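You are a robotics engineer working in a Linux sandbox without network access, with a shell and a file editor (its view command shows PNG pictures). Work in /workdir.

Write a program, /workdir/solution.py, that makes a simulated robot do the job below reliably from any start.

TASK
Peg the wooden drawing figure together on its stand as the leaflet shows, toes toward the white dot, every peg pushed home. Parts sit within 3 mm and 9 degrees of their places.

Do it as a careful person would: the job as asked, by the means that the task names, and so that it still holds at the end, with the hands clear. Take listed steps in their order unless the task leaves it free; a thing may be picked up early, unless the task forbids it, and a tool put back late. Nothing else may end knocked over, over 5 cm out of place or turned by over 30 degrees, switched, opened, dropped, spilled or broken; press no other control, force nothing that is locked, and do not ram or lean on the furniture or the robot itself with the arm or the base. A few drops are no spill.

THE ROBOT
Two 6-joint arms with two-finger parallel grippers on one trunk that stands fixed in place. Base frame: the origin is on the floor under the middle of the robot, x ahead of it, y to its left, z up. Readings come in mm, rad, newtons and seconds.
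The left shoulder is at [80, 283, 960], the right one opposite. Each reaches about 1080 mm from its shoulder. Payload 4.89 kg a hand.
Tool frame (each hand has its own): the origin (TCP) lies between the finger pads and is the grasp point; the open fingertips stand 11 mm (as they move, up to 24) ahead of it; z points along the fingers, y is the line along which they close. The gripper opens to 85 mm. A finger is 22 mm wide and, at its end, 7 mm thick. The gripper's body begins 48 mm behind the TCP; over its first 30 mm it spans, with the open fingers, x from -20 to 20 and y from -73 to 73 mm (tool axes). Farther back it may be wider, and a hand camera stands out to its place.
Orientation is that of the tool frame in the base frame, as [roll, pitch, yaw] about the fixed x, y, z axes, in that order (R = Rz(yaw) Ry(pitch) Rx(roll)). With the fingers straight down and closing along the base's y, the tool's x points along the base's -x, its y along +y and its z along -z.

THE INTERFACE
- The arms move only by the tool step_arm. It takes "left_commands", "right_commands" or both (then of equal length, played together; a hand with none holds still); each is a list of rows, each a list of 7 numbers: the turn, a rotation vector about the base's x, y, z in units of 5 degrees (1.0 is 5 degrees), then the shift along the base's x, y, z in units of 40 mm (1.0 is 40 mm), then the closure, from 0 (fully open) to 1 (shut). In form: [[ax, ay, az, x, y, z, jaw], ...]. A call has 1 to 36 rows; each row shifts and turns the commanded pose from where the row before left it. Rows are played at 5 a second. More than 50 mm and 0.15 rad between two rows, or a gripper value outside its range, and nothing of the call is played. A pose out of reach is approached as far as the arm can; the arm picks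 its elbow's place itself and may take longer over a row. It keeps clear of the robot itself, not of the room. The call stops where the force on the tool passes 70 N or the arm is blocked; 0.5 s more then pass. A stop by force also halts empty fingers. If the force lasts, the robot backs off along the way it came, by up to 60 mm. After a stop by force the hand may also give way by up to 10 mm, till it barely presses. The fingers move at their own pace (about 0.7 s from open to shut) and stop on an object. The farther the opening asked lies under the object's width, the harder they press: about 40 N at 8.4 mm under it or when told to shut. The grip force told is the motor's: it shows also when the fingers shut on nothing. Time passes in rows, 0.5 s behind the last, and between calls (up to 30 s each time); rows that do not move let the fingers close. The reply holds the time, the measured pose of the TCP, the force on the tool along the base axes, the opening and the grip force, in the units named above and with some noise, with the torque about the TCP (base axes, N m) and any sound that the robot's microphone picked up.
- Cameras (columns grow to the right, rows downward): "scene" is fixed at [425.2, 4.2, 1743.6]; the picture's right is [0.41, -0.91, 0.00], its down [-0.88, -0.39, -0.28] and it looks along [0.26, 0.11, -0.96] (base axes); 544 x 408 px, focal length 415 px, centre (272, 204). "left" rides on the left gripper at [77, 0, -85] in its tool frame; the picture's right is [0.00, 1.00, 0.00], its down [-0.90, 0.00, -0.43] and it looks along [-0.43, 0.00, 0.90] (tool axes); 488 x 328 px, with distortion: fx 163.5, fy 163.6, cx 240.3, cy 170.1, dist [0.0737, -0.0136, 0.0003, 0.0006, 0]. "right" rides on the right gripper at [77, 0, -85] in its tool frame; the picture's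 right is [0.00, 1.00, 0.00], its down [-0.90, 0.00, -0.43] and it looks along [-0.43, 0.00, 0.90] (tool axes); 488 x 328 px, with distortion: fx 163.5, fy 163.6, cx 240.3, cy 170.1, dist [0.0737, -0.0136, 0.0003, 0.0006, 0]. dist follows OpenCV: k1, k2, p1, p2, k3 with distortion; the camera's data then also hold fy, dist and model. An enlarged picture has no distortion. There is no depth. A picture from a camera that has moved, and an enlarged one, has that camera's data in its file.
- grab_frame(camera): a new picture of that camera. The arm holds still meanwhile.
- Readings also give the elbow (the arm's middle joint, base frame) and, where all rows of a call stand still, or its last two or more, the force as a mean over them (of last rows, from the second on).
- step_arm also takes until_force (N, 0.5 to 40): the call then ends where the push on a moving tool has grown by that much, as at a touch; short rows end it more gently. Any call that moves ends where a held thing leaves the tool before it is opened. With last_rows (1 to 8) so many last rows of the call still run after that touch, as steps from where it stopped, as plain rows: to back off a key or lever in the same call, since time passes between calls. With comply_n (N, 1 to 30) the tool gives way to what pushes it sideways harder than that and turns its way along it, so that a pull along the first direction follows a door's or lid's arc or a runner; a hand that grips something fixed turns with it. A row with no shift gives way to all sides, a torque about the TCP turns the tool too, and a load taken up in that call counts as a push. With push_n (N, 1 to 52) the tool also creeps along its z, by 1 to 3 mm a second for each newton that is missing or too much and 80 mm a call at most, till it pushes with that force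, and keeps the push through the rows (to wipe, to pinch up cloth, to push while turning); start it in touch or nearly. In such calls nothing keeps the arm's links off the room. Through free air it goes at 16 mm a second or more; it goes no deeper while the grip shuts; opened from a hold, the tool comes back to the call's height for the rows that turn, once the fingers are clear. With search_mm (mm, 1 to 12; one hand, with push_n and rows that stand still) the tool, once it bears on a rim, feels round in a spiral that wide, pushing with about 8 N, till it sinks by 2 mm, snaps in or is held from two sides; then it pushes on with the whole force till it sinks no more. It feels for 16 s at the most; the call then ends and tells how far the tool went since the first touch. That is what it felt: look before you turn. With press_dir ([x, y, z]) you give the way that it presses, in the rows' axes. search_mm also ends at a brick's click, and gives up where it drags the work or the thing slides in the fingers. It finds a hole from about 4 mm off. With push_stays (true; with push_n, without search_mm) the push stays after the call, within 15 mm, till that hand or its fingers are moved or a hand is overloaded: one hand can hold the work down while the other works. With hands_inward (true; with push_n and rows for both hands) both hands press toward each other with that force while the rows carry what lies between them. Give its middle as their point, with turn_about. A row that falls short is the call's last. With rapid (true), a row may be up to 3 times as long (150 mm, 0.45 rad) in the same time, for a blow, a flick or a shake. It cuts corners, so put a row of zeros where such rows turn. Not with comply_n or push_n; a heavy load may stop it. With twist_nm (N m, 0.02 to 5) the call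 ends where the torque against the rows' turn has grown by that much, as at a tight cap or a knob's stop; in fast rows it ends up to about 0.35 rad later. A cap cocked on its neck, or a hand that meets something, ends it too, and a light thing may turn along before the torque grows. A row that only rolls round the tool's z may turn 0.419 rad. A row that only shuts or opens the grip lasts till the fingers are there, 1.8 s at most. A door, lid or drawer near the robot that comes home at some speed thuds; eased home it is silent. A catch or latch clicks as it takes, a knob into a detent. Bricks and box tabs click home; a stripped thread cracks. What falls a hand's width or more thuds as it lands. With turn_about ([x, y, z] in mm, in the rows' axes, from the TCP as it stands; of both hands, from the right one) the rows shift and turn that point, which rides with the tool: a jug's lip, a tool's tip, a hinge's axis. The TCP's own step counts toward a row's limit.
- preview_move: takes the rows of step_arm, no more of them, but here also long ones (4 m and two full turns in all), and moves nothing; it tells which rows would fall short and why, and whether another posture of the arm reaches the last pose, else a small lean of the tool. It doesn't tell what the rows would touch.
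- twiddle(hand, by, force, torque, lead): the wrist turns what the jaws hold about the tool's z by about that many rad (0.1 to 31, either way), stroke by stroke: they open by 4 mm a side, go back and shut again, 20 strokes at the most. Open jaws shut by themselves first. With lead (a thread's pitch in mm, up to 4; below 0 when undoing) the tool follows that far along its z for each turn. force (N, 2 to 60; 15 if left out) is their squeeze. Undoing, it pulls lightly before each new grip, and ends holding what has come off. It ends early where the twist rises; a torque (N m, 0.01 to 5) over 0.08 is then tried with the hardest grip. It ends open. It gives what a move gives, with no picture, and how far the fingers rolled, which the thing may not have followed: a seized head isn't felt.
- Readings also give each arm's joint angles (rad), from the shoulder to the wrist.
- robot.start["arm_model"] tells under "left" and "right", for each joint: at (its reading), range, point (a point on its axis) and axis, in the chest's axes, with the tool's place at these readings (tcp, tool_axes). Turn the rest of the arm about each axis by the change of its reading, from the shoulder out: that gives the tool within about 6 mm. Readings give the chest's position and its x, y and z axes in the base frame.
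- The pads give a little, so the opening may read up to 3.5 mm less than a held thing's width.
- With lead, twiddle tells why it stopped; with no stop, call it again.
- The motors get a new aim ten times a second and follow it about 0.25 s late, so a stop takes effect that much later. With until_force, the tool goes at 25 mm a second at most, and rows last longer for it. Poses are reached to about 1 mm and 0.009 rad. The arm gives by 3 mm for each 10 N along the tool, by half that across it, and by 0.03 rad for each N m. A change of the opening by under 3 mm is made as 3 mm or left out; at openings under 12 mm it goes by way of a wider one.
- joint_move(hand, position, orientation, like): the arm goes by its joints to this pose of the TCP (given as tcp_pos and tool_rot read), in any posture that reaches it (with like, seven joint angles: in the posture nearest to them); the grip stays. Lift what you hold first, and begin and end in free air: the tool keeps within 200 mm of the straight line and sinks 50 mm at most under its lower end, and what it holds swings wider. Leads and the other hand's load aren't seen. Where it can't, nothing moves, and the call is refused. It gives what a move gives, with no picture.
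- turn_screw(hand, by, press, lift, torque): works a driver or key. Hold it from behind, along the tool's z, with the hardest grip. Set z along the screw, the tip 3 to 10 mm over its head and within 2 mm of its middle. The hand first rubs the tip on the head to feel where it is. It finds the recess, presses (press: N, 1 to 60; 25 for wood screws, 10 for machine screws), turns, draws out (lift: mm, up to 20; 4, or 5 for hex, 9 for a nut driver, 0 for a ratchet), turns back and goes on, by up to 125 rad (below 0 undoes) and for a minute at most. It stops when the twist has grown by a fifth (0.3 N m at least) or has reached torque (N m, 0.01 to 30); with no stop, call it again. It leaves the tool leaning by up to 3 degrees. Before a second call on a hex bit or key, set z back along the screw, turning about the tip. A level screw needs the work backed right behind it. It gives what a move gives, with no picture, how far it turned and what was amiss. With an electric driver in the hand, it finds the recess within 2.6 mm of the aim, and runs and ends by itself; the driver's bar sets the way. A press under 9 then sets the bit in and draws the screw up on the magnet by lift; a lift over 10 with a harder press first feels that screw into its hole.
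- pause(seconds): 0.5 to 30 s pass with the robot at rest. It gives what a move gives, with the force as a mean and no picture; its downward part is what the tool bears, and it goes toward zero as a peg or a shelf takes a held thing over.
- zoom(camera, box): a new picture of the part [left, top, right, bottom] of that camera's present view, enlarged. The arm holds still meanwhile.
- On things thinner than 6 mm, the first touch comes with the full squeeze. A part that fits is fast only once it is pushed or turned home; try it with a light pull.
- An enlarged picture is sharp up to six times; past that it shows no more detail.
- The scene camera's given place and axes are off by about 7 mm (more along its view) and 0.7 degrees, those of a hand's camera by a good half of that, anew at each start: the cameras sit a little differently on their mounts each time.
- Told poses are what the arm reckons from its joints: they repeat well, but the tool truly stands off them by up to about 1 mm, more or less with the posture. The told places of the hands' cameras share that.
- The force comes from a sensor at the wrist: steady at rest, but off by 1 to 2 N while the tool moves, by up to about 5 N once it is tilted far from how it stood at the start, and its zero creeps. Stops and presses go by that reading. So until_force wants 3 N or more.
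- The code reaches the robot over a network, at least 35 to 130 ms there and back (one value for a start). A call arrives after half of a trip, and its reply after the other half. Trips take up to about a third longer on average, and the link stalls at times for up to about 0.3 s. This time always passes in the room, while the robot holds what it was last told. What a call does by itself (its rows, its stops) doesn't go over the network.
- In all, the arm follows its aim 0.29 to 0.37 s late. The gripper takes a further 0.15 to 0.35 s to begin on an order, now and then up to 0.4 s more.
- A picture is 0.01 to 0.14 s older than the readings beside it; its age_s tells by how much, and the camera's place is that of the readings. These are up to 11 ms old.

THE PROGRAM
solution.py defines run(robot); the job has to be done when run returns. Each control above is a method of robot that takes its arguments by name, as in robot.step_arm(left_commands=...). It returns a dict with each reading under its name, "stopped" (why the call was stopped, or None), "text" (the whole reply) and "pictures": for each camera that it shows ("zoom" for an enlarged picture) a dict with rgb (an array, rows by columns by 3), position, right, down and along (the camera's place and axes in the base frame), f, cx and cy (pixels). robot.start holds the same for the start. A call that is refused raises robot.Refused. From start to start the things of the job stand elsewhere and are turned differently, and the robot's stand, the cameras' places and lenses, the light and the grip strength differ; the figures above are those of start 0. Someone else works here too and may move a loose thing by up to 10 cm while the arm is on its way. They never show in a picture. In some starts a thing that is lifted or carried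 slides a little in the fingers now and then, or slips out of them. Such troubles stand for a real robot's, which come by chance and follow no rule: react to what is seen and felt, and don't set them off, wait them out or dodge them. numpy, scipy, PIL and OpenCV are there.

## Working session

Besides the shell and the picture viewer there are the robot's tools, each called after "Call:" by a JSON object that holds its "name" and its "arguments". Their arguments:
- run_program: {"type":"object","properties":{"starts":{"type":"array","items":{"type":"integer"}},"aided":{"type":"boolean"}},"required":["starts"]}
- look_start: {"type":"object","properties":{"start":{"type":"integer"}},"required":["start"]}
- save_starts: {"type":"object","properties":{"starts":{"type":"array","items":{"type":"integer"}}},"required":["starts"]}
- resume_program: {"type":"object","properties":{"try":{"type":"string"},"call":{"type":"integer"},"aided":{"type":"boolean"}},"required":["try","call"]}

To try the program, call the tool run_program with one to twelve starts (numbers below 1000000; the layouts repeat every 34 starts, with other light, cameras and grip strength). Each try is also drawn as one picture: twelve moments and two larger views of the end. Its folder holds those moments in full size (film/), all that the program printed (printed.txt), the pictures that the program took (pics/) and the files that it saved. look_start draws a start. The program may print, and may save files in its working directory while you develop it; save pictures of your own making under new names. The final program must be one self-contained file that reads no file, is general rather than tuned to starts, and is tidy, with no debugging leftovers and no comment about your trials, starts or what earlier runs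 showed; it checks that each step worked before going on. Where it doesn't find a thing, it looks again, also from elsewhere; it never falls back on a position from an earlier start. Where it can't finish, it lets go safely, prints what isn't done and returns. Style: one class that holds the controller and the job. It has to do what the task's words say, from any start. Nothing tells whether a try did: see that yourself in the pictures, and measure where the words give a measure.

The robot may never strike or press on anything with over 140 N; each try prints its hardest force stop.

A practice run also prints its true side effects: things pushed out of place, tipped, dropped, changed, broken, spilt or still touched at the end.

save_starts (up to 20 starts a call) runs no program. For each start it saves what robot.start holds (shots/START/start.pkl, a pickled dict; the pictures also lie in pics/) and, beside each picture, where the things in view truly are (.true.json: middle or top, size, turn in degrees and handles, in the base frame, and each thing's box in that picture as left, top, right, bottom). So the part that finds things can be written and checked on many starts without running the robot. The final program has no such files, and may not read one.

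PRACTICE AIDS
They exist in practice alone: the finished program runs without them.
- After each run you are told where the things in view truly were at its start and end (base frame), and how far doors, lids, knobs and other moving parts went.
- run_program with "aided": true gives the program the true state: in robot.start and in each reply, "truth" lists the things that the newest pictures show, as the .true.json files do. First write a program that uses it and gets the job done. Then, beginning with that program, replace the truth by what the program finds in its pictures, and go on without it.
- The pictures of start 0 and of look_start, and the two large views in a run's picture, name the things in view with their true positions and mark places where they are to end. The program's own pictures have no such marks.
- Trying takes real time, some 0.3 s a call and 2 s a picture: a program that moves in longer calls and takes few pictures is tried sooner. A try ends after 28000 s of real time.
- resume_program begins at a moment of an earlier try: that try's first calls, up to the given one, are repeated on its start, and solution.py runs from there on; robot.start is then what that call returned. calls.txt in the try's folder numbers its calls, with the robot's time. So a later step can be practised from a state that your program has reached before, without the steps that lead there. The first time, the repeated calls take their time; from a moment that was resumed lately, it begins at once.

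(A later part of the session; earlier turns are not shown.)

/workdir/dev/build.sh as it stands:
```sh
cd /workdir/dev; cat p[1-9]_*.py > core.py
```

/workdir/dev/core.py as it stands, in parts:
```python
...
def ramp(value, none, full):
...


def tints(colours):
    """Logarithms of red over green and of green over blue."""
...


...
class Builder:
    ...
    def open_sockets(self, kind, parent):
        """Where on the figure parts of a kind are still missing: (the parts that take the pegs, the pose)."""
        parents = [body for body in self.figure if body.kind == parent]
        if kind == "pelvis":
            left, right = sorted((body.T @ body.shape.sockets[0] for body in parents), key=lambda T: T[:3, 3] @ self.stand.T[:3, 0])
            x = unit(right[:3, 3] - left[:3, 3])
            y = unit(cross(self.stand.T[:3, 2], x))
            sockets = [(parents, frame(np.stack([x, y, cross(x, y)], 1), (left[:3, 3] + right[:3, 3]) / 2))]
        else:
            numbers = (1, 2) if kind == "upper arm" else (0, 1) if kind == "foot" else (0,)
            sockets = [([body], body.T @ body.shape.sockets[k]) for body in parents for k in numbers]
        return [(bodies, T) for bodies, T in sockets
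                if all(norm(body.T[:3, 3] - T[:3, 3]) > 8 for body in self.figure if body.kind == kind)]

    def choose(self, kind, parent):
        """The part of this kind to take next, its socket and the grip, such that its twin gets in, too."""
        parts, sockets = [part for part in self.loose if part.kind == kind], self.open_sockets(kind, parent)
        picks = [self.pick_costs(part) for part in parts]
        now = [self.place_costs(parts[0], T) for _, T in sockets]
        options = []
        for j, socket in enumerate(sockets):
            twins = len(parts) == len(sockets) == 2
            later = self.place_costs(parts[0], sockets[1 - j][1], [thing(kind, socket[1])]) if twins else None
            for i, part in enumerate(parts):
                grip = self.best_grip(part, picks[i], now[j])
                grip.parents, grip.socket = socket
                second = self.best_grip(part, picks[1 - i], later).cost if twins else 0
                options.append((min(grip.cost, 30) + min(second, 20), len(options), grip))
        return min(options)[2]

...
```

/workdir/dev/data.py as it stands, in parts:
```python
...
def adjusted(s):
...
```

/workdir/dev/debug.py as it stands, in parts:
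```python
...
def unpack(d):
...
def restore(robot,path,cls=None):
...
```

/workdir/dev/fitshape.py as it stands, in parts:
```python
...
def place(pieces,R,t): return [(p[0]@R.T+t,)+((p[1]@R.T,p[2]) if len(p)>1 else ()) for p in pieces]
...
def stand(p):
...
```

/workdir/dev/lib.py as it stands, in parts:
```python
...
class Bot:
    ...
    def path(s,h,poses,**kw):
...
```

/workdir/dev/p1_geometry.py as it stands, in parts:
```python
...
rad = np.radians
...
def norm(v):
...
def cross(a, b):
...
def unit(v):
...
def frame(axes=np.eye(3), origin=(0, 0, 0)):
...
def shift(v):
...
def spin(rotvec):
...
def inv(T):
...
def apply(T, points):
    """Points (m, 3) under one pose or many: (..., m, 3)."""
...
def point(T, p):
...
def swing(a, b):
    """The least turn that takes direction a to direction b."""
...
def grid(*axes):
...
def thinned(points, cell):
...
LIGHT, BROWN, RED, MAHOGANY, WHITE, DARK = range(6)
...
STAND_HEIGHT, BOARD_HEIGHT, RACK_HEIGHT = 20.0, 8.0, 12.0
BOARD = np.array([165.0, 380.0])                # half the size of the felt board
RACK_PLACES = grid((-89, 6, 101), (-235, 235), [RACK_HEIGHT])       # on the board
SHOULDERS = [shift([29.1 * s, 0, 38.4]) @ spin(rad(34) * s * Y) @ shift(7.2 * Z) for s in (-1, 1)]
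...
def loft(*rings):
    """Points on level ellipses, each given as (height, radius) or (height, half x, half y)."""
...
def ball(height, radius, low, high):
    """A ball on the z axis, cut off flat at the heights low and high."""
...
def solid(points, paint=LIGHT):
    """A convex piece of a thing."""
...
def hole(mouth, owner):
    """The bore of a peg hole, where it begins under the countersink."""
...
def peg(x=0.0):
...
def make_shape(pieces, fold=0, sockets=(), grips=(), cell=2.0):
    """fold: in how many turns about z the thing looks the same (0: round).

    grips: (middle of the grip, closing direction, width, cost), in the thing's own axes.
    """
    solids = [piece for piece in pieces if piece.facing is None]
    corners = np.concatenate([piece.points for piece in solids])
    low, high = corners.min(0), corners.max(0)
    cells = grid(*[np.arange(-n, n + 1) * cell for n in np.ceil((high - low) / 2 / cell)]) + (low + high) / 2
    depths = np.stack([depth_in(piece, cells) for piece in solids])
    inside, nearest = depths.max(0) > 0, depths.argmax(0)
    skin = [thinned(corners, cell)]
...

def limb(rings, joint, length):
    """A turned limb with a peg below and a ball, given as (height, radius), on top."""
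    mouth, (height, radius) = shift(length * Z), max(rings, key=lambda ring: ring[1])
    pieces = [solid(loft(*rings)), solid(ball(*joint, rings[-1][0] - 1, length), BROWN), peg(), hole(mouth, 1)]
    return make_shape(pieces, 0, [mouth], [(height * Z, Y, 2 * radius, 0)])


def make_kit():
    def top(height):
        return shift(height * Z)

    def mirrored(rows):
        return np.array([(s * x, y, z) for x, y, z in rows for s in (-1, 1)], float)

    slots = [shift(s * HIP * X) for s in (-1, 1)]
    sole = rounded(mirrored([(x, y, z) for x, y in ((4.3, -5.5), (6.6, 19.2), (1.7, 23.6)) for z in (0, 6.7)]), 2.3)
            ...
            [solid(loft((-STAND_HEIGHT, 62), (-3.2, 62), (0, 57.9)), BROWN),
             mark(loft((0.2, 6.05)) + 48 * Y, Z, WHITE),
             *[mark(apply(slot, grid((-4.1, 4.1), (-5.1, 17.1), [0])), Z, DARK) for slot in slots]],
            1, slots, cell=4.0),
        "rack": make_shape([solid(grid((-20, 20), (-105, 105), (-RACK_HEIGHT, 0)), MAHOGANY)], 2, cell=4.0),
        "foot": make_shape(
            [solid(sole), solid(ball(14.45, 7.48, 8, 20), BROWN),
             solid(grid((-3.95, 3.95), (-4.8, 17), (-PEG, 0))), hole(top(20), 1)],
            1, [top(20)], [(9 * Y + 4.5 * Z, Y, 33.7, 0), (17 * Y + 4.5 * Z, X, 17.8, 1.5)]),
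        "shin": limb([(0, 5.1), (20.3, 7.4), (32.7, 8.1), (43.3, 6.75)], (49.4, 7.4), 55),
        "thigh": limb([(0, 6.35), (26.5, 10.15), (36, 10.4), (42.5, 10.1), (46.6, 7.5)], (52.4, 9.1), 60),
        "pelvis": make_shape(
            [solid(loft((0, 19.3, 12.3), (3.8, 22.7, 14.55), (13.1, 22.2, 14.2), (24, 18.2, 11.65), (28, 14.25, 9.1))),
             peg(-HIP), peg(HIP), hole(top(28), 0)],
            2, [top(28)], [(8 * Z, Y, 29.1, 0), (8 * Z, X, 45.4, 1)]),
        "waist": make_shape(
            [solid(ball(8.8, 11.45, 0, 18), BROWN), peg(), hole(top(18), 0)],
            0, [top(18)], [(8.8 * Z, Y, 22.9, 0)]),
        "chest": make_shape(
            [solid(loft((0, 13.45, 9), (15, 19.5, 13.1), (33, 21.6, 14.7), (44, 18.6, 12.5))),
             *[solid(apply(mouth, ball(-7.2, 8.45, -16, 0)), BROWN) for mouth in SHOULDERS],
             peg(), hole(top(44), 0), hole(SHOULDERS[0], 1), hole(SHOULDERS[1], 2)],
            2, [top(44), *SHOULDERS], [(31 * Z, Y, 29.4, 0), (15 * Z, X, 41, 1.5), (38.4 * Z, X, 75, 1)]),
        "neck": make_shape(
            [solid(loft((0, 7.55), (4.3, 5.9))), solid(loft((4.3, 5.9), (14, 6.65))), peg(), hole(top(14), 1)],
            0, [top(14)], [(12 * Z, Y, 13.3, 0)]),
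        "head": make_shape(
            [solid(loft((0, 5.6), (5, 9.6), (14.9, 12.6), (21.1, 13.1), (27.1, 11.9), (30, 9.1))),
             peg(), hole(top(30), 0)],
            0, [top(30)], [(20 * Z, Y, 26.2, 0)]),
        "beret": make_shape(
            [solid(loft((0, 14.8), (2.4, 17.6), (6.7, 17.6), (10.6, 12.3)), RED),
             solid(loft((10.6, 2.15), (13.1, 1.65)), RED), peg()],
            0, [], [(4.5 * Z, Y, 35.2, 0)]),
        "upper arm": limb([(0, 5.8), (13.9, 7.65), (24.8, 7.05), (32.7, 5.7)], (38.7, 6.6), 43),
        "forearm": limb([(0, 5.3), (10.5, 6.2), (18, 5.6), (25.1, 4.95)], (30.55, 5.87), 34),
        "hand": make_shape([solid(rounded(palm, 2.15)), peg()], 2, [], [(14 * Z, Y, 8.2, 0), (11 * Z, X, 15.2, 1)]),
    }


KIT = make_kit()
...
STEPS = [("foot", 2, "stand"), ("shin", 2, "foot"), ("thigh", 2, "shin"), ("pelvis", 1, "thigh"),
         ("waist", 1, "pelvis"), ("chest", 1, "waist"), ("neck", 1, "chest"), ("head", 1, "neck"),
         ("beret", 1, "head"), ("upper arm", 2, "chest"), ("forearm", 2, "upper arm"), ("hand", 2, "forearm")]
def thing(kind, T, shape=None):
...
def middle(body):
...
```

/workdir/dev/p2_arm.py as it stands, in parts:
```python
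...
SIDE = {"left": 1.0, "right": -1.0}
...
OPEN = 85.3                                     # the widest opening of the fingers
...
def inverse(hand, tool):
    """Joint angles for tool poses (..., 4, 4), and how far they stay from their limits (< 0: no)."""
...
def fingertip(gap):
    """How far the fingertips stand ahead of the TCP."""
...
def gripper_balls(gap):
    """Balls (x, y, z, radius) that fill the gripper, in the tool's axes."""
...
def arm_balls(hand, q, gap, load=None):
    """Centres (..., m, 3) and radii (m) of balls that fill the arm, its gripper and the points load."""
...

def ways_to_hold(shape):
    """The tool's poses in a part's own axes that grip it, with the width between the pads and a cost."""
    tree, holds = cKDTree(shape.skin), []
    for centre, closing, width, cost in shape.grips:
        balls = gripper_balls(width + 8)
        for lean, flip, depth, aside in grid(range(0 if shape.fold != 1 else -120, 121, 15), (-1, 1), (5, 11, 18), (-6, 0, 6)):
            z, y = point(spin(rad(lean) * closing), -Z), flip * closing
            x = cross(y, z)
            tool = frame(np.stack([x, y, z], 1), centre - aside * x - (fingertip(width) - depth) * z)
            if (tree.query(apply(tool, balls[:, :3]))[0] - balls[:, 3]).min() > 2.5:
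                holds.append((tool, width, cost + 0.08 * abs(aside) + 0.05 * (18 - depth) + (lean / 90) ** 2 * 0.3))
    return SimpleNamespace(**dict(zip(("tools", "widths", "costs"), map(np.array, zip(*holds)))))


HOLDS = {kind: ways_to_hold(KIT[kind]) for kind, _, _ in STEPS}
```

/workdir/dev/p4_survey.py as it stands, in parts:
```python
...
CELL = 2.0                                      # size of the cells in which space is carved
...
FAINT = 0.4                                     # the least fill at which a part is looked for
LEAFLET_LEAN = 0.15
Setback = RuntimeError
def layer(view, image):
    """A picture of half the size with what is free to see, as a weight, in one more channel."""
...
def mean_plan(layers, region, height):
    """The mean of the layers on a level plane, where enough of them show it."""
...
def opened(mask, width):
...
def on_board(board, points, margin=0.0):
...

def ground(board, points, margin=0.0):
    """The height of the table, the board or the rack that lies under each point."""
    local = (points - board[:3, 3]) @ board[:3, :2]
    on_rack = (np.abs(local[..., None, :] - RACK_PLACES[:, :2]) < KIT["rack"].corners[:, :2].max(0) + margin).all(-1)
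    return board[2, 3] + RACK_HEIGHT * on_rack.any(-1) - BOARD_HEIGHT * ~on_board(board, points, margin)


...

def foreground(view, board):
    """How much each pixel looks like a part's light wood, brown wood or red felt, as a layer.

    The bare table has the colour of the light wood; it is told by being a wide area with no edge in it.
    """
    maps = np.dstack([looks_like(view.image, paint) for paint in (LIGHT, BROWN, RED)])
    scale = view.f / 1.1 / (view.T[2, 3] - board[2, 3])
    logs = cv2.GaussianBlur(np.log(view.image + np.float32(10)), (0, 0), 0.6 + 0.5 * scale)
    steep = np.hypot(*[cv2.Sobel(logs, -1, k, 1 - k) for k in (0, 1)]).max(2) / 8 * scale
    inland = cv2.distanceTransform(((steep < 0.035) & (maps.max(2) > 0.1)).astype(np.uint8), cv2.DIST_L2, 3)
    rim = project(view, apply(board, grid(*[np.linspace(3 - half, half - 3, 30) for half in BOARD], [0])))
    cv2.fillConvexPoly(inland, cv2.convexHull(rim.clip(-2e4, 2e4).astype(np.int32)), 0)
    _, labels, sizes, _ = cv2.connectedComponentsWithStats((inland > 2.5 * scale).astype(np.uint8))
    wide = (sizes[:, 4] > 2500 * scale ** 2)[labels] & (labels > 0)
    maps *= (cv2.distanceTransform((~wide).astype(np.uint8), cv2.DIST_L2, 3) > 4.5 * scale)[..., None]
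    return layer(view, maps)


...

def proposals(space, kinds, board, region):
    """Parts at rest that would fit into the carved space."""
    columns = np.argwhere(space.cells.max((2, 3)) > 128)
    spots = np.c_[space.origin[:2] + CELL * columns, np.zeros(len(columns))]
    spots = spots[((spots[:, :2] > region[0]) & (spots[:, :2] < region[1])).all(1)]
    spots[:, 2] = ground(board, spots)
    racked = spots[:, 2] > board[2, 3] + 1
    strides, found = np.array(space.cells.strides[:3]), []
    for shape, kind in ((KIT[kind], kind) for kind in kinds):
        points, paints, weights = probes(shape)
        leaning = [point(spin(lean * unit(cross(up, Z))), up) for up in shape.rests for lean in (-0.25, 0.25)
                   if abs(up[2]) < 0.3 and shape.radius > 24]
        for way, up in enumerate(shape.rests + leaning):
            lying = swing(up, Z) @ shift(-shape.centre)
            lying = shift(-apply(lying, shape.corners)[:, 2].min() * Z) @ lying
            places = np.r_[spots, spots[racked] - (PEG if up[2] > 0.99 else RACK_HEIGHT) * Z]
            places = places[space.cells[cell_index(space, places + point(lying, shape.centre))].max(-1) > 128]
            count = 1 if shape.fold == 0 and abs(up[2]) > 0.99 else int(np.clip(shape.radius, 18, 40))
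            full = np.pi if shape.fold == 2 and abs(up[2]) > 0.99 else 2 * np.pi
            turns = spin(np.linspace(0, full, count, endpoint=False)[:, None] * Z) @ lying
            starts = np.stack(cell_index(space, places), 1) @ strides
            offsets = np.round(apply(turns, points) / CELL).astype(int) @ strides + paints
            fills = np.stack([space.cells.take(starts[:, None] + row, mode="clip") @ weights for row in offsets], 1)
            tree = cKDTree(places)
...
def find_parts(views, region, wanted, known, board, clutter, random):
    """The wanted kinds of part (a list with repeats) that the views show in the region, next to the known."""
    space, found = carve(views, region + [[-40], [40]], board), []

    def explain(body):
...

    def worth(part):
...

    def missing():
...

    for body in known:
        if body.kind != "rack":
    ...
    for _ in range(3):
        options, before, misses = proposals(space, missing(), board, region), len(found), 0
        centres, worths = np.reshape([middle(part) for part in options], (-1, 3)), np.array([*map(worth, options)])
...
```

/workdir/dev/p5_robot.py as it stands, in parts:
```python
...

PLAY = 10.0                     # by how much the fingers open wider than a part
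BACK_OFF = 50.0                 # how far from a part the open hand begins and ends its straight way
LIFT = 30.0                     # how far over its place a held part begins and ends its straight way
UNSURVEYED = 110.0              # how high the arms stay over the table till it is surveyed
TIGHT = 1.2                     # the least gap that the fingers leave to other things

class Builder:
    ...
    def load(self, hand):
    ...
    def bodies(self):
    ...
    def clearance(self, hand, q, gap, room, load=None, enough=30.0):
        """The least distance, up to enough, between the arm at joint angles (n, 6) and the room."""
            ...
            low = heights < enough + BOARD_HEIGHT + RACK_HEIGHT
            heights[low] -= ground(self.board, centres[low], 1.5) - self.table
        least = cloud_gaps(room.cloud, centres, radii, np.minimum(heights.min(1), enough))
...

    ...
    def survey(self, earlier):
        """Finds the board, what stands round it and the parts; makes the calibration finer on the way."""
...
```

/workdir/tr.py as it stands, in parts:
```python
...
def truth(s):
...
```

View /workdir/pics/s1.png

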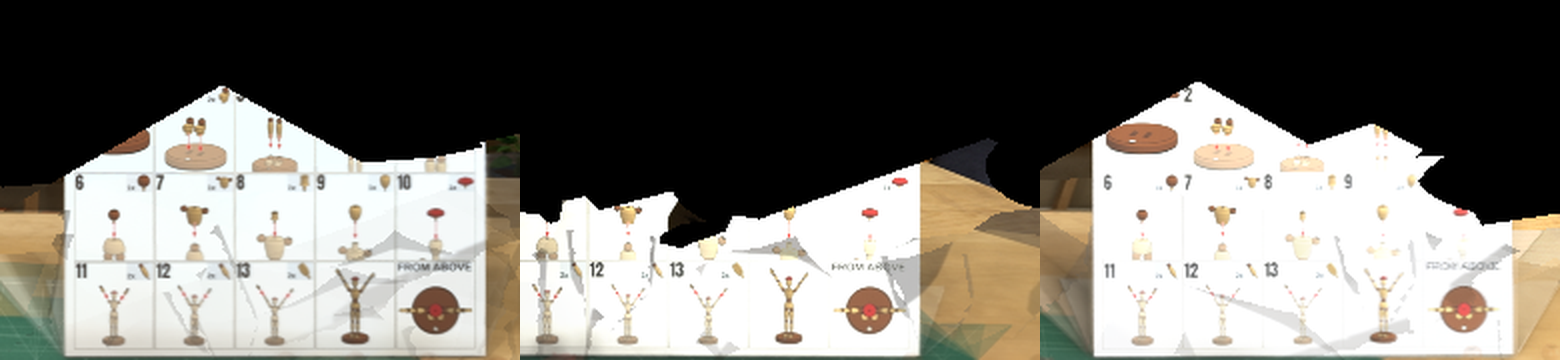

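View /workdir/runs/016_start1/film.png

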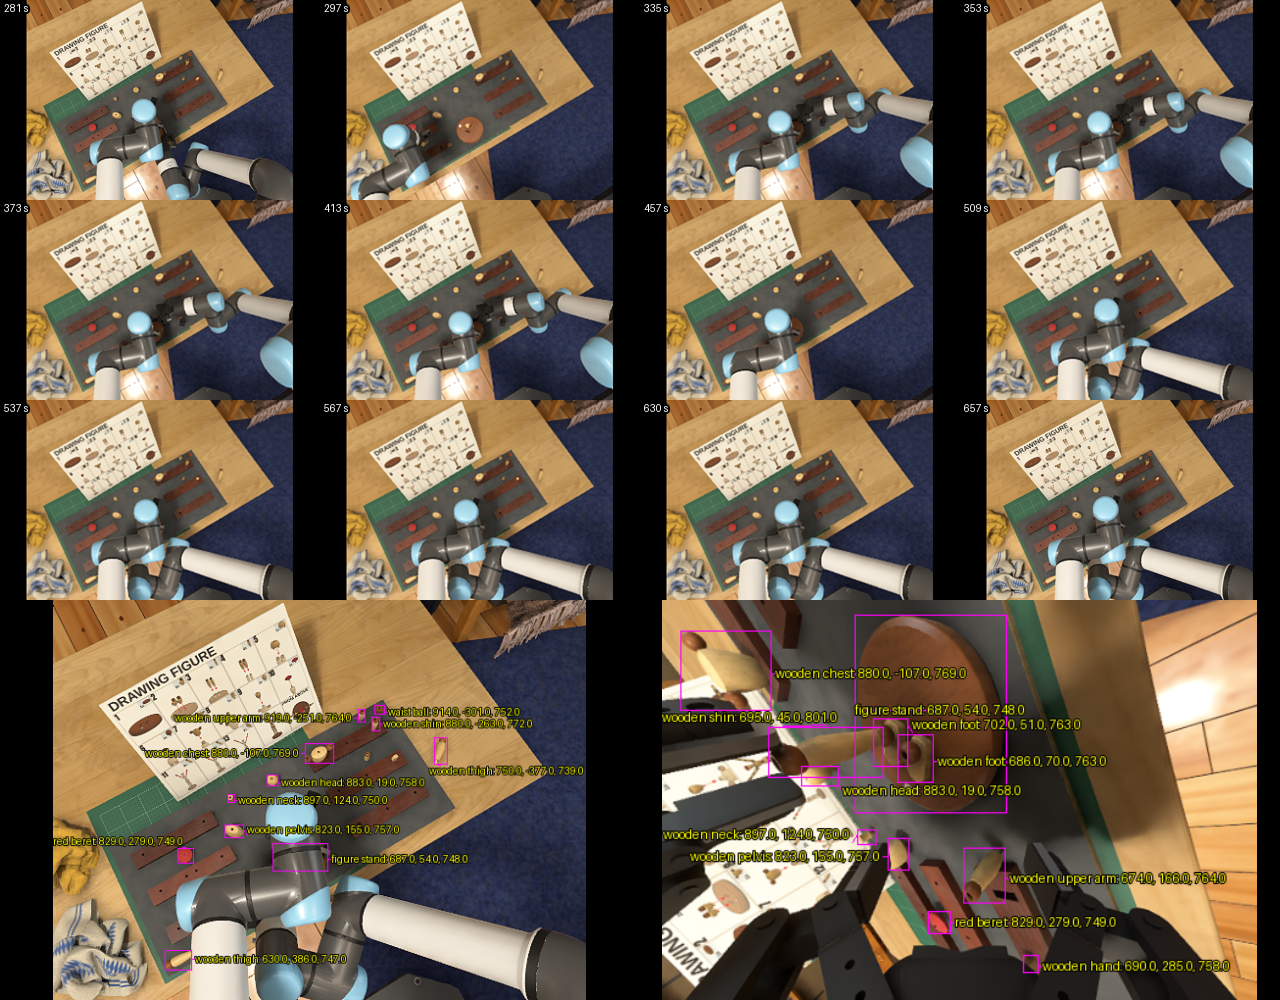

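```bash
cd /workdir && python - <<'EOF'
p='dev/p1_geometry.py'; s=open(p).read()
s=s.replace("grips: (middle of the grip, closing direction, width, cost), in the thing's own axes.","grips: (a point between the pads, the closing direction, a cost), in the thing's own axes.")
a=s.index('def limb('); b=s.index('def make_kit')
s=s[:a]+'''def limb(rings, joint, length):
    """A turned limb with a peg below and a ball, given as (height, radius), on top."""
    mouth, belly = shift(length * Z), max(rings, key=lambda ring: ring[1])[0]
    pieces = [solid(loft(*rings)), solid(ball(*joint, rings[-1][0] - 1, length), BROWN), peg(), hole(mouth, 1)]
    return make_shape(pieces, 0, [mouth], [(belly * Z, Y, 0), (0.45 * belly * Z, Y, 1), (joint[0] * Z, Y, 1.5), (belly * Z, Z, 1.5)])


'''+s[b:]
s=s.replace("[(9 * Y + 4.5 * Z, Y, 33.7, 0), (17 * Y + 4.5 * Z, X, 17.8, 1.5)]","[(9 * Y + 4.5 * Z, Y, 0), (10 * Y + 4.5 * Z, X, 0.6), (14.5 * Z, X, 2), (14.5 * Z, Y, 2), (5 * Z, Z, 2),\n                           *[(9 * Y + 4.5 * Z, unit(Y + s * X), 0.7) for s in (-0.09, 0.09)]]")
s=s.replace("[(8 * Z, Y, 29.1, 0), (8 * Z, X, 45.4, 1)]","[(8 * Z, Y, 0), (8 * Z, X, 1), (9 * Z, Z, 2)]")
s=s.replace("[(8.8 * Z, Y, 22.9, 0)]","[(8.8 * Z, Y, 0), (4 * Z, Z, 2), *[(8.8 * Z, unit(Y + s * Z), 1) for s in (-0.5, 0.5)]]")
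s=s.replace("[(31 * Z, Y, 29.4, 0), (15 * Z, X, 41, 1.5), (38.4 * Z, X, 75, 1)]","\n            [(31 * Z, Y, 0), (15 * Z, X, 1.5), (38.4 * Z, X, 1), (17 * Z, Z, 2)]".replace("\n            ","\n            ")).replace("*SHOULDERS], \n","*SHOULDERS],\n")
s=s.replace("[(12 * Z, Y, 13.3, 0)]","[(12 * Z, Y, 0), (5 * Z, Y, 0.3), (2 * Z, Z, 2)]").replace("[(20 * Z, Y, 26.2, 0)]","[(20 * Z, Y, 0), (10 * Z, Z, 2)]")
s=s.replace("[(4.5 * Z, Y, 35.2, 0)]","[(4.5 * Z, Y, 0)]").replace("[(14 * Z, Y, 8.2, 0), (11 * Z, X, 15.2, 1)]","[(14 * Z, Y, 0), (11 * Z, X, 1), (8 * Z, Z, 2)]")
open(p,'w').write(s)

p='dev/p2_arm.py'; s=open(p).read()
a=s.index('def ways_to_hold')
s=s[:a]+'''def ways_to_hold(shape):
    """Poses of the tool, in a part's own axes, in which the pads grip it; with width and cost, the best first."""
    holds = []
    for centre, closing, cost in shape.grips:
        endwise = closing[2] > 0.9
        down = Y if endwise else unit(closing * closing[2] - Z)
        leans = range(0, 1 if shape.fold == 0 else 360, 30) if endwise else range(-135 if shape.fold == 1 else 0, 136, 15)
        for lean, depth, aside in grid(leans, (2.5, 5, 11, 18), (-7, 0, 7)):
            z = point(spin(rad(lean) * closing), down)
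            axes = np.stack([cross(closing, z), closing, z], 1)
            skin = (shape.skin - centre) @ axes + [aside, 0, -depth]
            beyond = np.maximum(np.abs(skin[:, 0]) - 11, np.abs(skin[:, 2] + 18.5) - 18.5)
            pinched, nearby = skin[beyond < -0.5], skin[beyond < 2.5]
            width, mid = np.ptp(pinched[:, 1]), (pinched[:, 1].min() + pinched[:, 1].max()) / 2
            sides = [pinched[s * (pinched[:, 1] - mid) > width / 2 - 0.5][:, ::2] for s in (-1, 1)]
            flare = np.ptp(nearby[:, 1]) - width
            if width > OPEN - 6 or flare > 1.2 or norm(sides[0][:, None] - sides[1]).min() > 0.15 * width + 1:
                continue
            tool = frame(axes, centre + axes @ [-aside, mid, depth - fingertip(width)])
            balls = gripper_balls(round(width) + 7)
            balls = balls[balls[:, 3] > 4]
            if (norm(apply(inv(tool), shape.skin[::3])[:, None] - balls[:, :3]) - balls[:, 3]).min() > 2:
                contact = centre + axes @ ([-aside, mid, depth] + np.insert(np.concatenate(sides).mean(0), 1, 0))
                price = (cost + 0.06 * abs(aside) + 3 / depth + flare + 0.02 * norm(contact - shape.centre)
                         + 0.3 * (lean / 90) ** 2 * (not endwise))
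                holds += [(tool @ spin(turn * Z), width, contact, price) for turn in (0, np.pi)]
    layout = [("tool", float, (4, 4)), ("width", float), ("contact", float, 3), ("cost", float)]
    return np.array(sorted(holds, key=lambda hold: hold[3]), layout).view(np.recarray)


HOLDS = {kind: ways_to_hold(KIT[kind]) for kind, _, _ in STEPS}


'''
open(p,'w').write(s)

p='dev/p4_survey.py'; s=open(p).read()
s=s.replace("LEAFLET_LEAN = 0.15","LEAFLET = np.arange(0, 290, 8)[:, None] * [0.55, 0, 1]      # up the leaflet's easel, from its foot")
a=s.index('def ground('); b=s.index('def foreground')
s=s[:a]+'''def ground(board, stand, points, margin=0.0):
    """The height of the table, the board, the rack or the stand that lies under each point."""
    local = (points - board[:3, 3]) @ board[:3, :2]
    on_rack = (np.abs(local[..., None, :] - RACK_PLACES[:, :2]) < KIT["rack"].corners[:, :2].max(0) + margin).all(-1)
    on_stand = norm(points[..., :2] - stand.T[:2, 3]) < stand.shape.corners[:, 0].max() + margin
    return board[2, 3] + np.select([on_stand, on_rack.any(-1), on_board(board, points, margin)],
                                   [STAND_HEIGHT, RACK_HEIGHT, 0], -BOARD_HEIGHT)


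def find_clutter(views, board):
    """Points on what else stands round the board (the leaflet behind it, heaps beside it), and what they cover."""
    table = board[2, 3] - BOARD_HEIGHT
    region = board[:2, 3] + np.array([[-BOARD[0], -BOARD[1] - 150], [BOARD[0] + 170, BOARD[1] + 200]])
    layers = []
    for view in views:
        redness, yellowness = tints(view.image)
        layers.append(layer(view, np.dstack([((yellowness < 0.17) | (yellowness > 0.55)) & (redness > -0.12)])))
    spots = grid(*[low + CELL * np.arange(int((high - low) / CELL)) for low, high in region.T], [table])
    odd = mean_plan(layers, region, table)[..., 0] > 0.5
    odd = opened(odd & ~on_board(board, spots, 4).reshape(odd.shape), 30)
    spots[:, 2] += np.minimum(10 + CELL * ndimage.distance_transform_edt(odd).ravel(), 80)
    spots = spots[odd.ravel()]
    behind = (spots - board[:3, 3]) @ board[:3, :2]
    behind = (behind[:, 0] > BOARD[0]) & (np.abs(behind[:, 1]) < BOARD[1] - 30)
    foot = spots[behind][np.unique(spots[behind, 1] // 6, return_index=True)[1]] * [1, 1, 0] + [-3, 0, table]
    heaps = thinned(spots[~behind], 7)
    return np.r_[(foot[:, None] + LEAFLET).reshape(-1, 3), heaps, (heaps + heaps * [1, 1, 0] + table * Z) / 2], thinned(spots, 9)


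'''+s[b:]
s=s.replace("def proposals(space, kinds, board, region):","def proposals(space, kinds, board, stand, region):").replace("ground(board, spots)","ground(board, stand, spots)")
s=s.replace("racked = spots[:, 2] > board[2, 3] + 1","raised = spots[:, 2] > board[2, 3] + 1").replace("spots[racked]","spots[raised]")
s=s.replace("proposals(space, missing(), board, region)","proposals(space, missing(), board, known[0], region)")
s=s.replace('in the region, next to the known."""','in the region.\n\n    known: the things whose places are known, the stand first.\n    """')
open(p,'w').write(s)

p='dev/p5_robot.py'; s=open(p).read()
s=s.replace("ground(self.board, centres[low], 1.5)","ground(self.board, self.stand, centres[low], 1.5)")
s=s.replace("PLAY = 10.0                     # by how much the fingers open wider than a part","PLAY = 5.0                      # by how much the fingers open wider than a part, at the least")
s=s.replace("TIGHT = 1.2 ","TIGHT = 1.0 ")
open(p,'w').write(s)
EOF
cat > dev/p6_plan.py <<'EOF'

    # ------------------------------------------------------------ choosing grips

    def site(self, part, pose, way_out=Z, without=(), extra=()):
        """A place to take the part from or to bring it to; it comes and goes along way_out."""
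        if part.shape.fold == 0 and abs(pose[2, 2]) < 0.98:
            pose = pose @ spin(np.arctan2(pose[2, 1], pose[2, 0]) * Z)
        return SimpleNamespace(poses=pose @ part.shape.turns, way_out=way_out,
                               room=self.room(without=[part, *without], extra=extra))

    def reach_costs(self, hand, holds, site):
        """For each hold: what it costs to have the part so at the site (inf: it can't be done), and in which turn."""
        tools = (site.poses[None] @ holds.tool[:, None]).reshape(-1, 4, 4)
        widths = np.repeat(np.ceil(holds.width / 2) * 2 - 1, len(site.poses))
        stages = [(0, 0, PLAY), (0, 0, 0), (BACK_OFF, 0, PLAY), (0, LIFT, 0), (12, 0, PLAY), (28, 0, PLAY), (0, 14, 0)]
        least, slack, first = np.full(len(tools), 10.0), np.full(len(tools), 1.0), inverse(hand, tools)[0]
        for back, lift, play in stages:
            rows = np.flatnonzero(least > TIGHT)
            q, left = inverse(hand, shift(lift * site.way_out) @ tools[rows] @ shift(-back * Z))
            slack[rows] = np.minimum(slack[rows], left)
            least[rows] *= (left > 0.03) & (np.abs(q - first[rows]).max(1) < 0.7)
            for width in np.unique(widths[rows]):
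                some = (least[rows] > TIGHT) & (widths[rows] == width)
                if some.any():
                    least[rows[some]] = np.minimum(least[rows[some]], self.clearance(
                        hand, q[some], min(width + play, OPEN), site.room, enough=10.0))
        costs = np.where(least > TIGHT, 3 / np.maximum(least, TIGHT) + ramp(slack, 0.3, 0), np.inf).reshape(-1, len(site.poses))
        return costs.min(1), site.poses[costs.argmin(1)]

    def best_grip(self, part, source, target, holds=None):
        """The cheapest grip in which one hand can both take the part at one site and leave it at the other."""
        best = SimpleNamespace(part=part, cost=np.inf)
        for first, hand in itertools.product(range(0, len(HOLDS[part.kind]), 60), SIDE):
            some = (holds[hand] if holds else HOLDS[part.kind])[first:first + 60]
            some = some[some.cost + 0.9 < best.cost]
            picks, sources = self.reach_costs(hand, some, source)
            rows = np.flatnonzero(some.cost + picks + 0.4 < best.cost)
            places, targets = self.reach_costs(hand, some[rows], target)
            totals = some.cost[rows] + picks[rows] + places
            if totals.min(initial=np.inf) < best.cost:
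                k = totals.argmin()
                best = SimpleNamespace(part=part, cost=totals[k], hand=hand, hold=some[rows[k]],
                                       source=sources[rows[k]], target=targets[k])
        return best

    def usable_holds(self, part, site, most=90):
        """For each hand, a choice of the holds in which it can have the part at the site."""
        usable = {}
        for hand in SIDE:
            holds = HOLDS[part.kind].copy()
            holds.cost += np.concatenate([self.reach_costs(hand, holds[k:k + 200], site)[0] for k in range(0, len(holds), 200)])
            order = np.argsort(holds.cost + self.random.uniform(0, 1.5, len(holds)))[:most]
            usable[hand] = holds[order[np.isfinite(holds.cost[order])]]
        return usable

    def resting_places(self, part):
        """Poses in which the part could be laid down clear of everything, without end; handy ones come oftener."""
        spots = apply(self.board, grid(np.arange(-140, 111, 10), np.arange(-350, 351, 10), [0]))
        points = np.concatenate([apply(body.T, body.shape.skin) for body in self.bodies() if body is not part])
        space = cKDTree(points[:, :2]).query(spots[:, :2])[0] - 0.6 * part.shape.radius
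        odds = np.clip(space, 0, 40) ** 2 * np.exp(-norm(spots - [700, self.board[1, 3], self.table]) / 150) + 1e-9
        tree, rests = cKDTree(points), [up for up in part.shape.rests if up[2] > -0.9]
        while True:
            up = rests[self.random.integers(len(rests))]
            pose = spin(self.random.uniform(0, 2 * np.pi) * Z) @ swing(up, Z) @ shift(-part.shape.centre)
            spot = spots[self.random.choice(len(spots), p=odds / odds.sum())]
            pose = shift(spot - apply(pose, part.shape.corners)[:, 2].min() * Z) @ pose
            yield pose, tree.query(apply(pose, part.shape.skin))[0].min()

    def plan_rest(self, part, source, holds, target=None):
        """A grip that lays the part down somewhere else, if possible so that it can go on from there to the target."""
        onward = self.usable_holds(part, target) if target else None
        options = []
        for tried, (pose, space) in enumerate(self.resting_places(part)):
            if tried > 150 or sum(cost < 20 for cost, _, _ in options) > 5:
                break
            if space > 10:
                rest = self.site(part, pose)
                grip = self.best_grip(part, source, rest, holds)
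                if np.isfinite(grip.cost):
                    later = self.best_grip(part, rest, target, onward).cost if target else 0
                    wobbly = 0.12 * part.shape.radius * (pose[2, 2] > 0.99 and part.kind != "foot")
                    options.append((grip.cost + min(later, 40) + wobbly + 30 / space, tried, grip))
        return min(options)[2] if options else None

    def plan_detour(self, part, target):
        """A grip that gets the part, or one that is in its way, into a better place."""
        source = self.site(part, part.T)
        holds = self.usable_holds(part, source)
        grip = self.plan_rest(part, source, holds, target) if any(map(len, holds.values())) else None
        neighbours = sorted((other for other in self.loose if other is not part), key=lambda other: norm(middle(other) - middle(part)))
        for count, other in enumerate(neighbours[:3], 1):
            if grip is None and any(map(len, self.usable_holds(part, self.site(part, part.T, without=neighbours[:count])).values())):
                source = self.site(other, other.T)
                grip = self.plan_rest(other, source, self.usable_holds(other, source))
        return grip

    def open_sockets(self, kind, parent):
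        """Where on the figure parts of a kind are still missing: (the parts that take the pegs, the pose)."""
        parents = [body for body in self.figure if body.kind == parent]
        if kind == "pelvis":
            tops = sorted((point(body.T, body.shape.sockets[0][:3, 3]) for body in parents), key=lambda top: top @ self.stand.T[:3, 0])
            x = unit(tops[1] - tops[0])
            y = unit(cross(self.stand.T[:3, 2], x))
            sockets = [(parents, frame(np.stack([x, y, cross(x, y)], 1), np.mean(tops, 0)))]
        else:
            numbers = (1, 2) if kind == "upper arm" else (0, 1) if kind == "foot" else (0,)
            sockets = [([body], body.T @ body.shape.sockets[k]) for body in parents for k in numbers]
        return [(bodies, T) for bodies, T in sockets
                if all(norm(body.T[:3, 3] - T[:3, 3]) > 10 for body in self.figure if body.kind == kind)]

    def choose(self, kind, parent):
        """The part of this kind to take next, its socket and the grip, such that its twin gets in, too."""
        parts, sockets = [part for part in self.loose if part.kind == kind], self.open_sockets(kind, parent)
        sources, options = [self.site(part, part.T) for part in parts], []
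        for (i, part), (j, (parents, socket)) in itertools.product(enumerate(parts), enumerate(sockets)):
            target = self.site(part, socket, socket[:3, 2])
            grip = self.best_grip(part, sources[i], target)
            grip.parents, grip.socket, grip.site, later = parents, socket, target, 0
            if len(parts) == len(sockets) == 2 and np.isfinite(grip.cost):
                twin, other = parts[1 - i], sockets[1 - j][1]
                later = self.best_grip(twin, sources[1 - i], self.site(twin, other, other[:3, 2], extra=[thing(kind, socket)])).cost
            options.append((min(grip.cost, 60) + min(later, 20), len(options), grip))
        return min(options)[2]
EOF
sh dev/build.sh
cat > dev/t_plan.py <<'EOF'
from data import *
def offline(s):
    if os.path.exists(f'runs/011_start{s}'):
        b=restore(None,f'runs/011_start{s}/ck_survey.pkl')
        b.furniture,b.clutter=find_clutter([unpack(v) for v in pickle.load(open(f'runs/011_start{s}/survey.pkl','rb'))['views']],b.board); return b
    b=restore(None,'runs/011_start1/ck_survey.pkl')
    D=adjusted(s); b.board,b.racks,b.stand=D.board,D.racks,D.stand; b.figure=[b.stand]
    b.furniture,b.clutter=find_clutter(D.views,D.board)
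    b.loose=[thing(k,T) for k,T,m in pickle.load(open(f'pics/found{s}.pkl','rb'))[1]]
    return b
def tilt(T): return int(np.degrees(np.arccos(np.clip(T[2,2],-1,1))))
def describe(g):
    H=g.hold; lean=np.degrees(np.arccos(np.clip(-H.tool[2,2],-1,1))); c=point(inv(H.tool),H.contact)
    return f'{g.part.kind[:5]}:{g.hand[0]}{lean:.0f}/w{H.width:.0f}/d{fingertip(H.width)-c[2]:.0f}/x{c[0]:.0f}={g.cost:.1f}'
if __name__=='__main__':
  for s in map(int,sys.argv[1:]):
    b=offline(s); t=time.time(); out=[]
    for kind,n,parent in STEPS:
        for _ in range(n):
            for k in range(5):
                g=b.choose(kind,parent)
                if np.isfinite(g.cost): break
                d=b.plan_detour(g.part,g.site)
                if d is None: out.append(f'STUCK {kind} t{tilt(g.part.T)} {middle(g.part).round()}'); break
                out.append(f'[{describe(d)} t{tilt(d.part.T)}>{tilt(d.target)}]'); d.part.T=d.target
            if np.isfinite(g.cost) and (g.cost>4.5 or s==1): out.append(describe(g))
            b.loose=[p for p in b.loose if p is not g.part]; g.part.T=g.socket; b.figure.append(g.part)
    print(s,f'{time.time()-t:.0f}s',*out,flush=True)
EOF
time python -c "
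import sys; sys.path.insert(0,'dev')
from debug import *
print({k:len(h) for k,h in HOLDS.items()})";  (python dev/t_plan.py 0 2 4 5 6 7 8 9 10 11 > /tmp/a.txt 2>&1 &  python dev/t_plan.py 1 3 12 13 14 15 16 17 18 19 > /tmp/b.txt 2>&1; wait); cat /tmp/a.txt /tmp/b.txt
```

```text
{'foot': 2802, 'shin': 728, 'thigh': 692, 'pelvis': 744, 'waist': 744, 'chest': 808, 'neck': 386, 'head': 264, 'beret': 240, 'upper arm': 740, 'forearm': 734, 'hand': 768}
0 29s
2 42s [thigh:r90/w70/d4/x-5=5.4 t85>88]
4 24s
5 66s [foot:l90/w34/d4/x6=4.5 t89>87] [foot:l30/w34/d4/x-6=5.6 t87>0]
6 27s [thigh:l90/w70/d4/x-5=7.6 t85>88] [thigh:r90/w70/d5/x-6=6.0 t85>88]
7 63s [foot:r60/w33/d3/x4=8.0 t90>0]
8 24s
9 28s [pelvi:l90/w45/d3/x-2=4.4 t100>59]
10 24s
11 29s [thigh:r135/w21/d4/x7=3.9 t97>88]
1 26s foot:l0/w33/d6/x0=1.9 foot:l0/w33/d6/x-0=2.0 shin:l0/w16/d17/x-0=0.8 shin:r0/w16/d17/x-0=1.0 thigh:r75/w21/d5/x2=2.1 thigh:l75/w21/d5/x2=2.1 pelvi:l0/w29/d11/x0=1.3 waist:r0/w23/d5/x-0=1.6 chest:l45/w29/d19/x1=1.1 neck:l0/w13/d5/x0=1.6 head:l15/w26/d11/x-0=1.0 beret:l0/w35/d5/x-0=1.4 upper:l0/w15/d7/x-0=1.4 upper:r15/w15/d7/x0=1.3 forea:r15/w12/d10/x1=1.5 forea:l0/w12/d10/x-0=1.4 hand:r60/w8/d12/x-3=2.2 hand:l0/w8/d8/x0=1.4
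3 42s [waist:r120/w23/d3/x-7=4.1 t178>107] [hand:r15/w8/d7/x-6=3.4 t0>75]
12 31s [hand:l15/w8/d7/x-6=3.8 t0>75]
13 166s forea:r75/w12/d11/x-1=4.6 [hand:l15/w8/d7/x-6=3.4 t1>75] [hand:r75/w8/d5/x1=3.1 t75>75] [hand:r75/w8/d5/x1=3.1 t75>75] [hand:r75/w8/d5/x-1=3.1 t75>75] [hand:l75/w8/d5/x-1=3.1 t75>75]
14 45s [foot:l30/w33/d7/x6=2.2 t0>0] thigh:l75/w20/d2/x6=6.0
15 19s
16 42s [pelvi:l90/w45/d3/x2=4.3 t101>59]
17 31s [hand:r15/w8/d7/x-6=3.4 t0>75]
18 31s [foot:l30/w33/d7/x6=2.2 t0>0]
19 15s pelvi:l60/w45/d3/x5=4.9
real	0m4.541s
user	0m3.563s
sys	0m0.235s
```

```bash
cd /workdir && cat > dev/t_plan3.py <<'EOF'
from t_plan import *
def build(b,upto):
    for kind,n,parent in STEPS:
        if kind==upto: return
        for _ in range(n):
            p=[p for p in b.loose if p.kind==kind][0]; b.loose=[q for q in b.loose if q is not p]; p.T=b.open_sockets(kind,parent)[0][1]; b.figure.append(p)
if __name__=='__main__':
  for s in map(int,sys.argv[1:]):
    b=offline(s); build(b,'hand'); p=[p for p in b.loose if p.kind=='hand'][0]
    print(s,b.stand.T[:3,3],'toes',np.degrees(np.arctan2(b.stand.T[1,1],b.stand.T[0,1])).round())
    for _,T in b.open_sockets('hand','forearm'):
        site=b.site(p,T,T[:3,2]); H=HOLDS['hand']
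        for h in SIDE:
            c=b.reach_costs(h,H,site)[0]; tools=(site.poses[None]@H.tool[:,None]).reshape(-1,4,4); q,sl=inverse(h,tools); ok=sl>.03
            q2,sl2=inverse(h,shift(LIFT*T[:3,2])@tools)
            print('  ',T[:3,3].round(),h,'ik',ok.sum(),'lifted',(ok&(sl2>.03)).sum(),'clear',(b.clearance(h,q[ok],15.,site.room)>1).sum() if ok.any() else 0,'final',np.isfinite(c).sum())
EOF
python dev/t_plan3.py 13 3 12 17
```

```text
13 [900.68 -41.04 758.08] toes -85.0
   [ 977.  -35. 1047.] left ik 187 lifted 96 clear 11 final 0
   [ 977.  -35. 1047.] right ik 204 lifted 182 clear 12 final 0
   [ 825.  -47. 1047.] left ik 528 lifted 528 clear 384 final 229
   [ 825.  -47. 1047.] right ik 551 lifted 541 clear 378 final 192
3 [882.91  23.89 758.13] toes -72.0
   [ 956.   47. 1047.] left ik 228 lifted 204 clear 39 final 8
   [ 956.   47. 1047.] right ik 166 lifted 144 clear 10 final 0
   [ 810.    1. 1047.] left ik 612 lifted 610 clear 424 final 241
   [ 810.    1. 1047.] right ik 511 lifted 508 clear 334 final 190
12 [849.69  88.27 758.55] toes -98.0
   [ 925.   78. 1048.] left ik 264 lifted 256 clear 24 final 9
   [ 925.   78. 1048.] right ik 204 lifted 173 clear 15 final 2
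   [ 774.   99. 1048.] left ik 419 lifted 411 clear 319 final 193
   [ 774.   99. 1048.] right ik 503 lifted 503 clear 387 final 246
17 [882.47 133.23 757.73] toes -99.0
   [ 958.  121. 1047.] left ik 216 lifted 204 clear 24 final 8
   [ 958.  121. 1047.] right ik 96 lifted 64 clear 0 final 0
   [ 807.  145. 1047.] left ik 410 lifted 397 clear 326 final 193
   [ 807.  145. 1047.] right ik 468 lifted 468 clear 324 final 217
```

```bash
cd /workdir && cat > dev/t_plan4.py <<'EOF'
from t_plan3 import *
import collections
b=offline(13); build(b,'hand'); p=[p for p in b.loose if p.kind=='hand'][0]
T=max((T for _,T in b.open_sockets('hand','forearm')),key=lambda T:T[0,3]); site=b.site(p,T,T[:3,2]); H=HOLDS['hand']
names=['furn']*len(b.furniture); pts=[b.furniture]
for x in b.bodies():
    if x is not p: names+=[x.kind]*len(x.shape.skin); pts.append(apply(x.T,x.shape.skin))
tree=cKDTree(np.concatenate(pts))
for h in SIDE:
    R=collections.defaultdict(list)
    for hold in H:
        for P in site.poses:
            t=P@hold.tool; q,sl=inverse(h,t)
            if sl<.03 or hold.width>30: continue
            c,r=arm_balls(h,q,hold.width+5); d,i=tree.query(c); k=(d-r).argmin()
            R[(round(hold.width/7),tuple(t[:3,2].round(2).tolist()))].append((round(float((d-r)[k]),1),names[i[k]],float(r[k]),round(float(sl),2),round(float(inverse(h,shift(LIFT*T[:3,2])@t)[1]),2),round(float(b.clearance(h,q[None],hold.width+5,site.room)[0]),1)))
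    for k in sorted(R): print(h,k,max(R[k]))
EOF
python dev/t_plan4.py
```

```text
left (1, (0.83, 0.07, -0.56)) (11.0, 'forearm', 3.6, 0.05, -0.3, 11.0)
left (1, (0.94, 0.08, -0.33)) (-14.2, 'upper arm', 25.0, 0.14, -0.12, -15.7)
left (1, (0.99, 0.08, -0.07)) (-18.8, 'upper arm', 25.0, 0.14, -0.06, -18.9)
right (1, (0.65, 0.05, -0.75)) (10.2, 'forearm', 3.6, 0.12, -0.3, 10.2)
right (1, (0.83, 0.07, -0.56)) (-0.2, 'forearm', 25.0, 0.44, 0.29, -1.2)
right (1, (0.94, 0.08, -0.33)) (-14.2, 'upper arm', 25.0, 0.55, 0.43, -15.7)
right (1, (0.98, 0.08, 0.19)) (-39.0, 'forearm', 47.0, 0.4, 0.29, -40.8)
right (1, (0.99, 0.08, -0.07)) (-18.8, 'upper arm', 25.0, 0.59, 0.49, -18.9)
```

```bash
cd /workdir && sed -i 's/^LIFT = 30.0 /LIFT = 20.0 /' dev/p5_robot.py && sed -i 's/(28, 0, PLAY), (0, 14, 0)\]/(28, 0, PLAY), (0, 10, 0)]/' dev/p6_plan.py && sh dev/build.sh && cat > dev/t_plan5.py <<'EOF'
from t_plan3 import *
b=offline(13); build(b,'none'); b.loose=[]; S0=b.stand.T.copy(); T0=[x.T.copy() for x in b.figure]; fig=list(b.figure)
kind=sys.argv[1]; parent=[p for k,n,p in STEPS if k==kind][0]; n=[x.kind for x in fig].index(kind)
for x,y in ((900,-40),(900,0),(900,50),(900,120),(870,0)):
    row=[]
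    for yaw in range(0,180,12):
        M=shift([x,y,S0[2,3]])@spin(rad(yaw)*Z)@inv(S0)
        for o,T in zip(fig,T0): o.T=M@T
        b.figure=fig[:n]; T=max((T for _,T in b.open_sockets(kind,parent)),key=lambda T:T[0,3]); site=b.site(fig[n],T,T[:3,2])
        H=HOLDS[kind]; H=H[H.width<(30 if kind in('hand','forearm','upper arm') else 90)]
        row.append('/'.join(str(np.isfinite(b.reach_costs(h,H,site)[0]).sum()) for h in SIDE))
    print(kind,x,y,*row,flush=True)
EOF
python dev/t_plan5.py hand > /tmp/a.txt & python dev/t_plan5.py forearm > /tmp/b.txt; wait; cat /tmp/a.txt /tmp/b.txt; python - <<'EOF'
import sys; sys.path.insert(0,'/workdir'); import tr
print([(s,[(int(t['centre'][0]),int(t['centre'][1]),int(t['yaw'])) for t in tr.truth(s) if 'stand' in t['name']][0]) for s in range(20)])
EOF
```

```text
hand 900 -40 2/4 0/4 0/6 86/20 120/14 140/8 156/8 180/116 0/180 0/149 5/146 7/132 0/111 0/8 0/8
hand 900 0 8/8 8/0 0/0 99/5 132/8 145/8 156/8 180/65 65/180 8/156 8/145 8/132 5/99 0/0 0/8
hand 900 50 8/0 8/0 8/0 116/0 132/5 144/2 148/0 180/0 116/174 8/156 12/139 20/120 22/84 7/0 7/0
hand 900 120 8/0 24/0 24/0 123/0 140/0 144/0 154/0 168/0 128/160 108/132 24/112 24/86 24/36 8/0 8/0
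hand 870 0 22/22 12/8 68/8 129/16 132/24 144/22 171/12 202/104 104/202 12/171 22/144 24/132 16/129 8/68 8/12
forearm 900 -40 113/139 150/90 211/108 236/126 288/142 332/211 352/236 384/290 234/402 169/387 137/351 102/290 57/283 35/232 64/206
forearm 900 0 130/130 174/80 233/86 272/114 289/132 340/143 374/226 402/240 241/402 224/374 143/348 132/296 114/274 86/230 80/174
forearm 900 50 140/106 215/55 234/31 286/49 292/89 340/127 387/153 402/226 292/364 232/348 222/338 144/296 125/235 111/205 90/143
forearm 900 120 179/52 231/17 240/3 296/0 298/17 340/52 390/78 396/138 296/354 291/300 233/256 221/252 173/226 142/155 136/103
forearm 870 0 169/169 231/130 240/110 288/125 317/144 350/218 402/234 410/287 286/410 234/402 218/350 144/325 125/290 110/241 130/231
[(0, (805, 150, -90)), (1, (689, 54, 131)), (2, (830, -9, -177)), (3, (883, 24, 18)), (4, (839, 117, 73)), (5, (825, 50, -58)), (6, (851, 99, -90)), (7, (838, 152, 148)), (8, (725, -2, -111)), (9, (805, 150, -90)), (10, (772, 79, 180)), (11, (775, 186, -17)), (12, (850, 89, -8)), (13, (901, -41, 5)), (14, (852, -30, -18)), (15, (713, 178, 107)), (16, (725, -6, 10)), (17, (882, 134, -9)), (18, (894, 18, -91)), (19, (786, 6, 13))]
```

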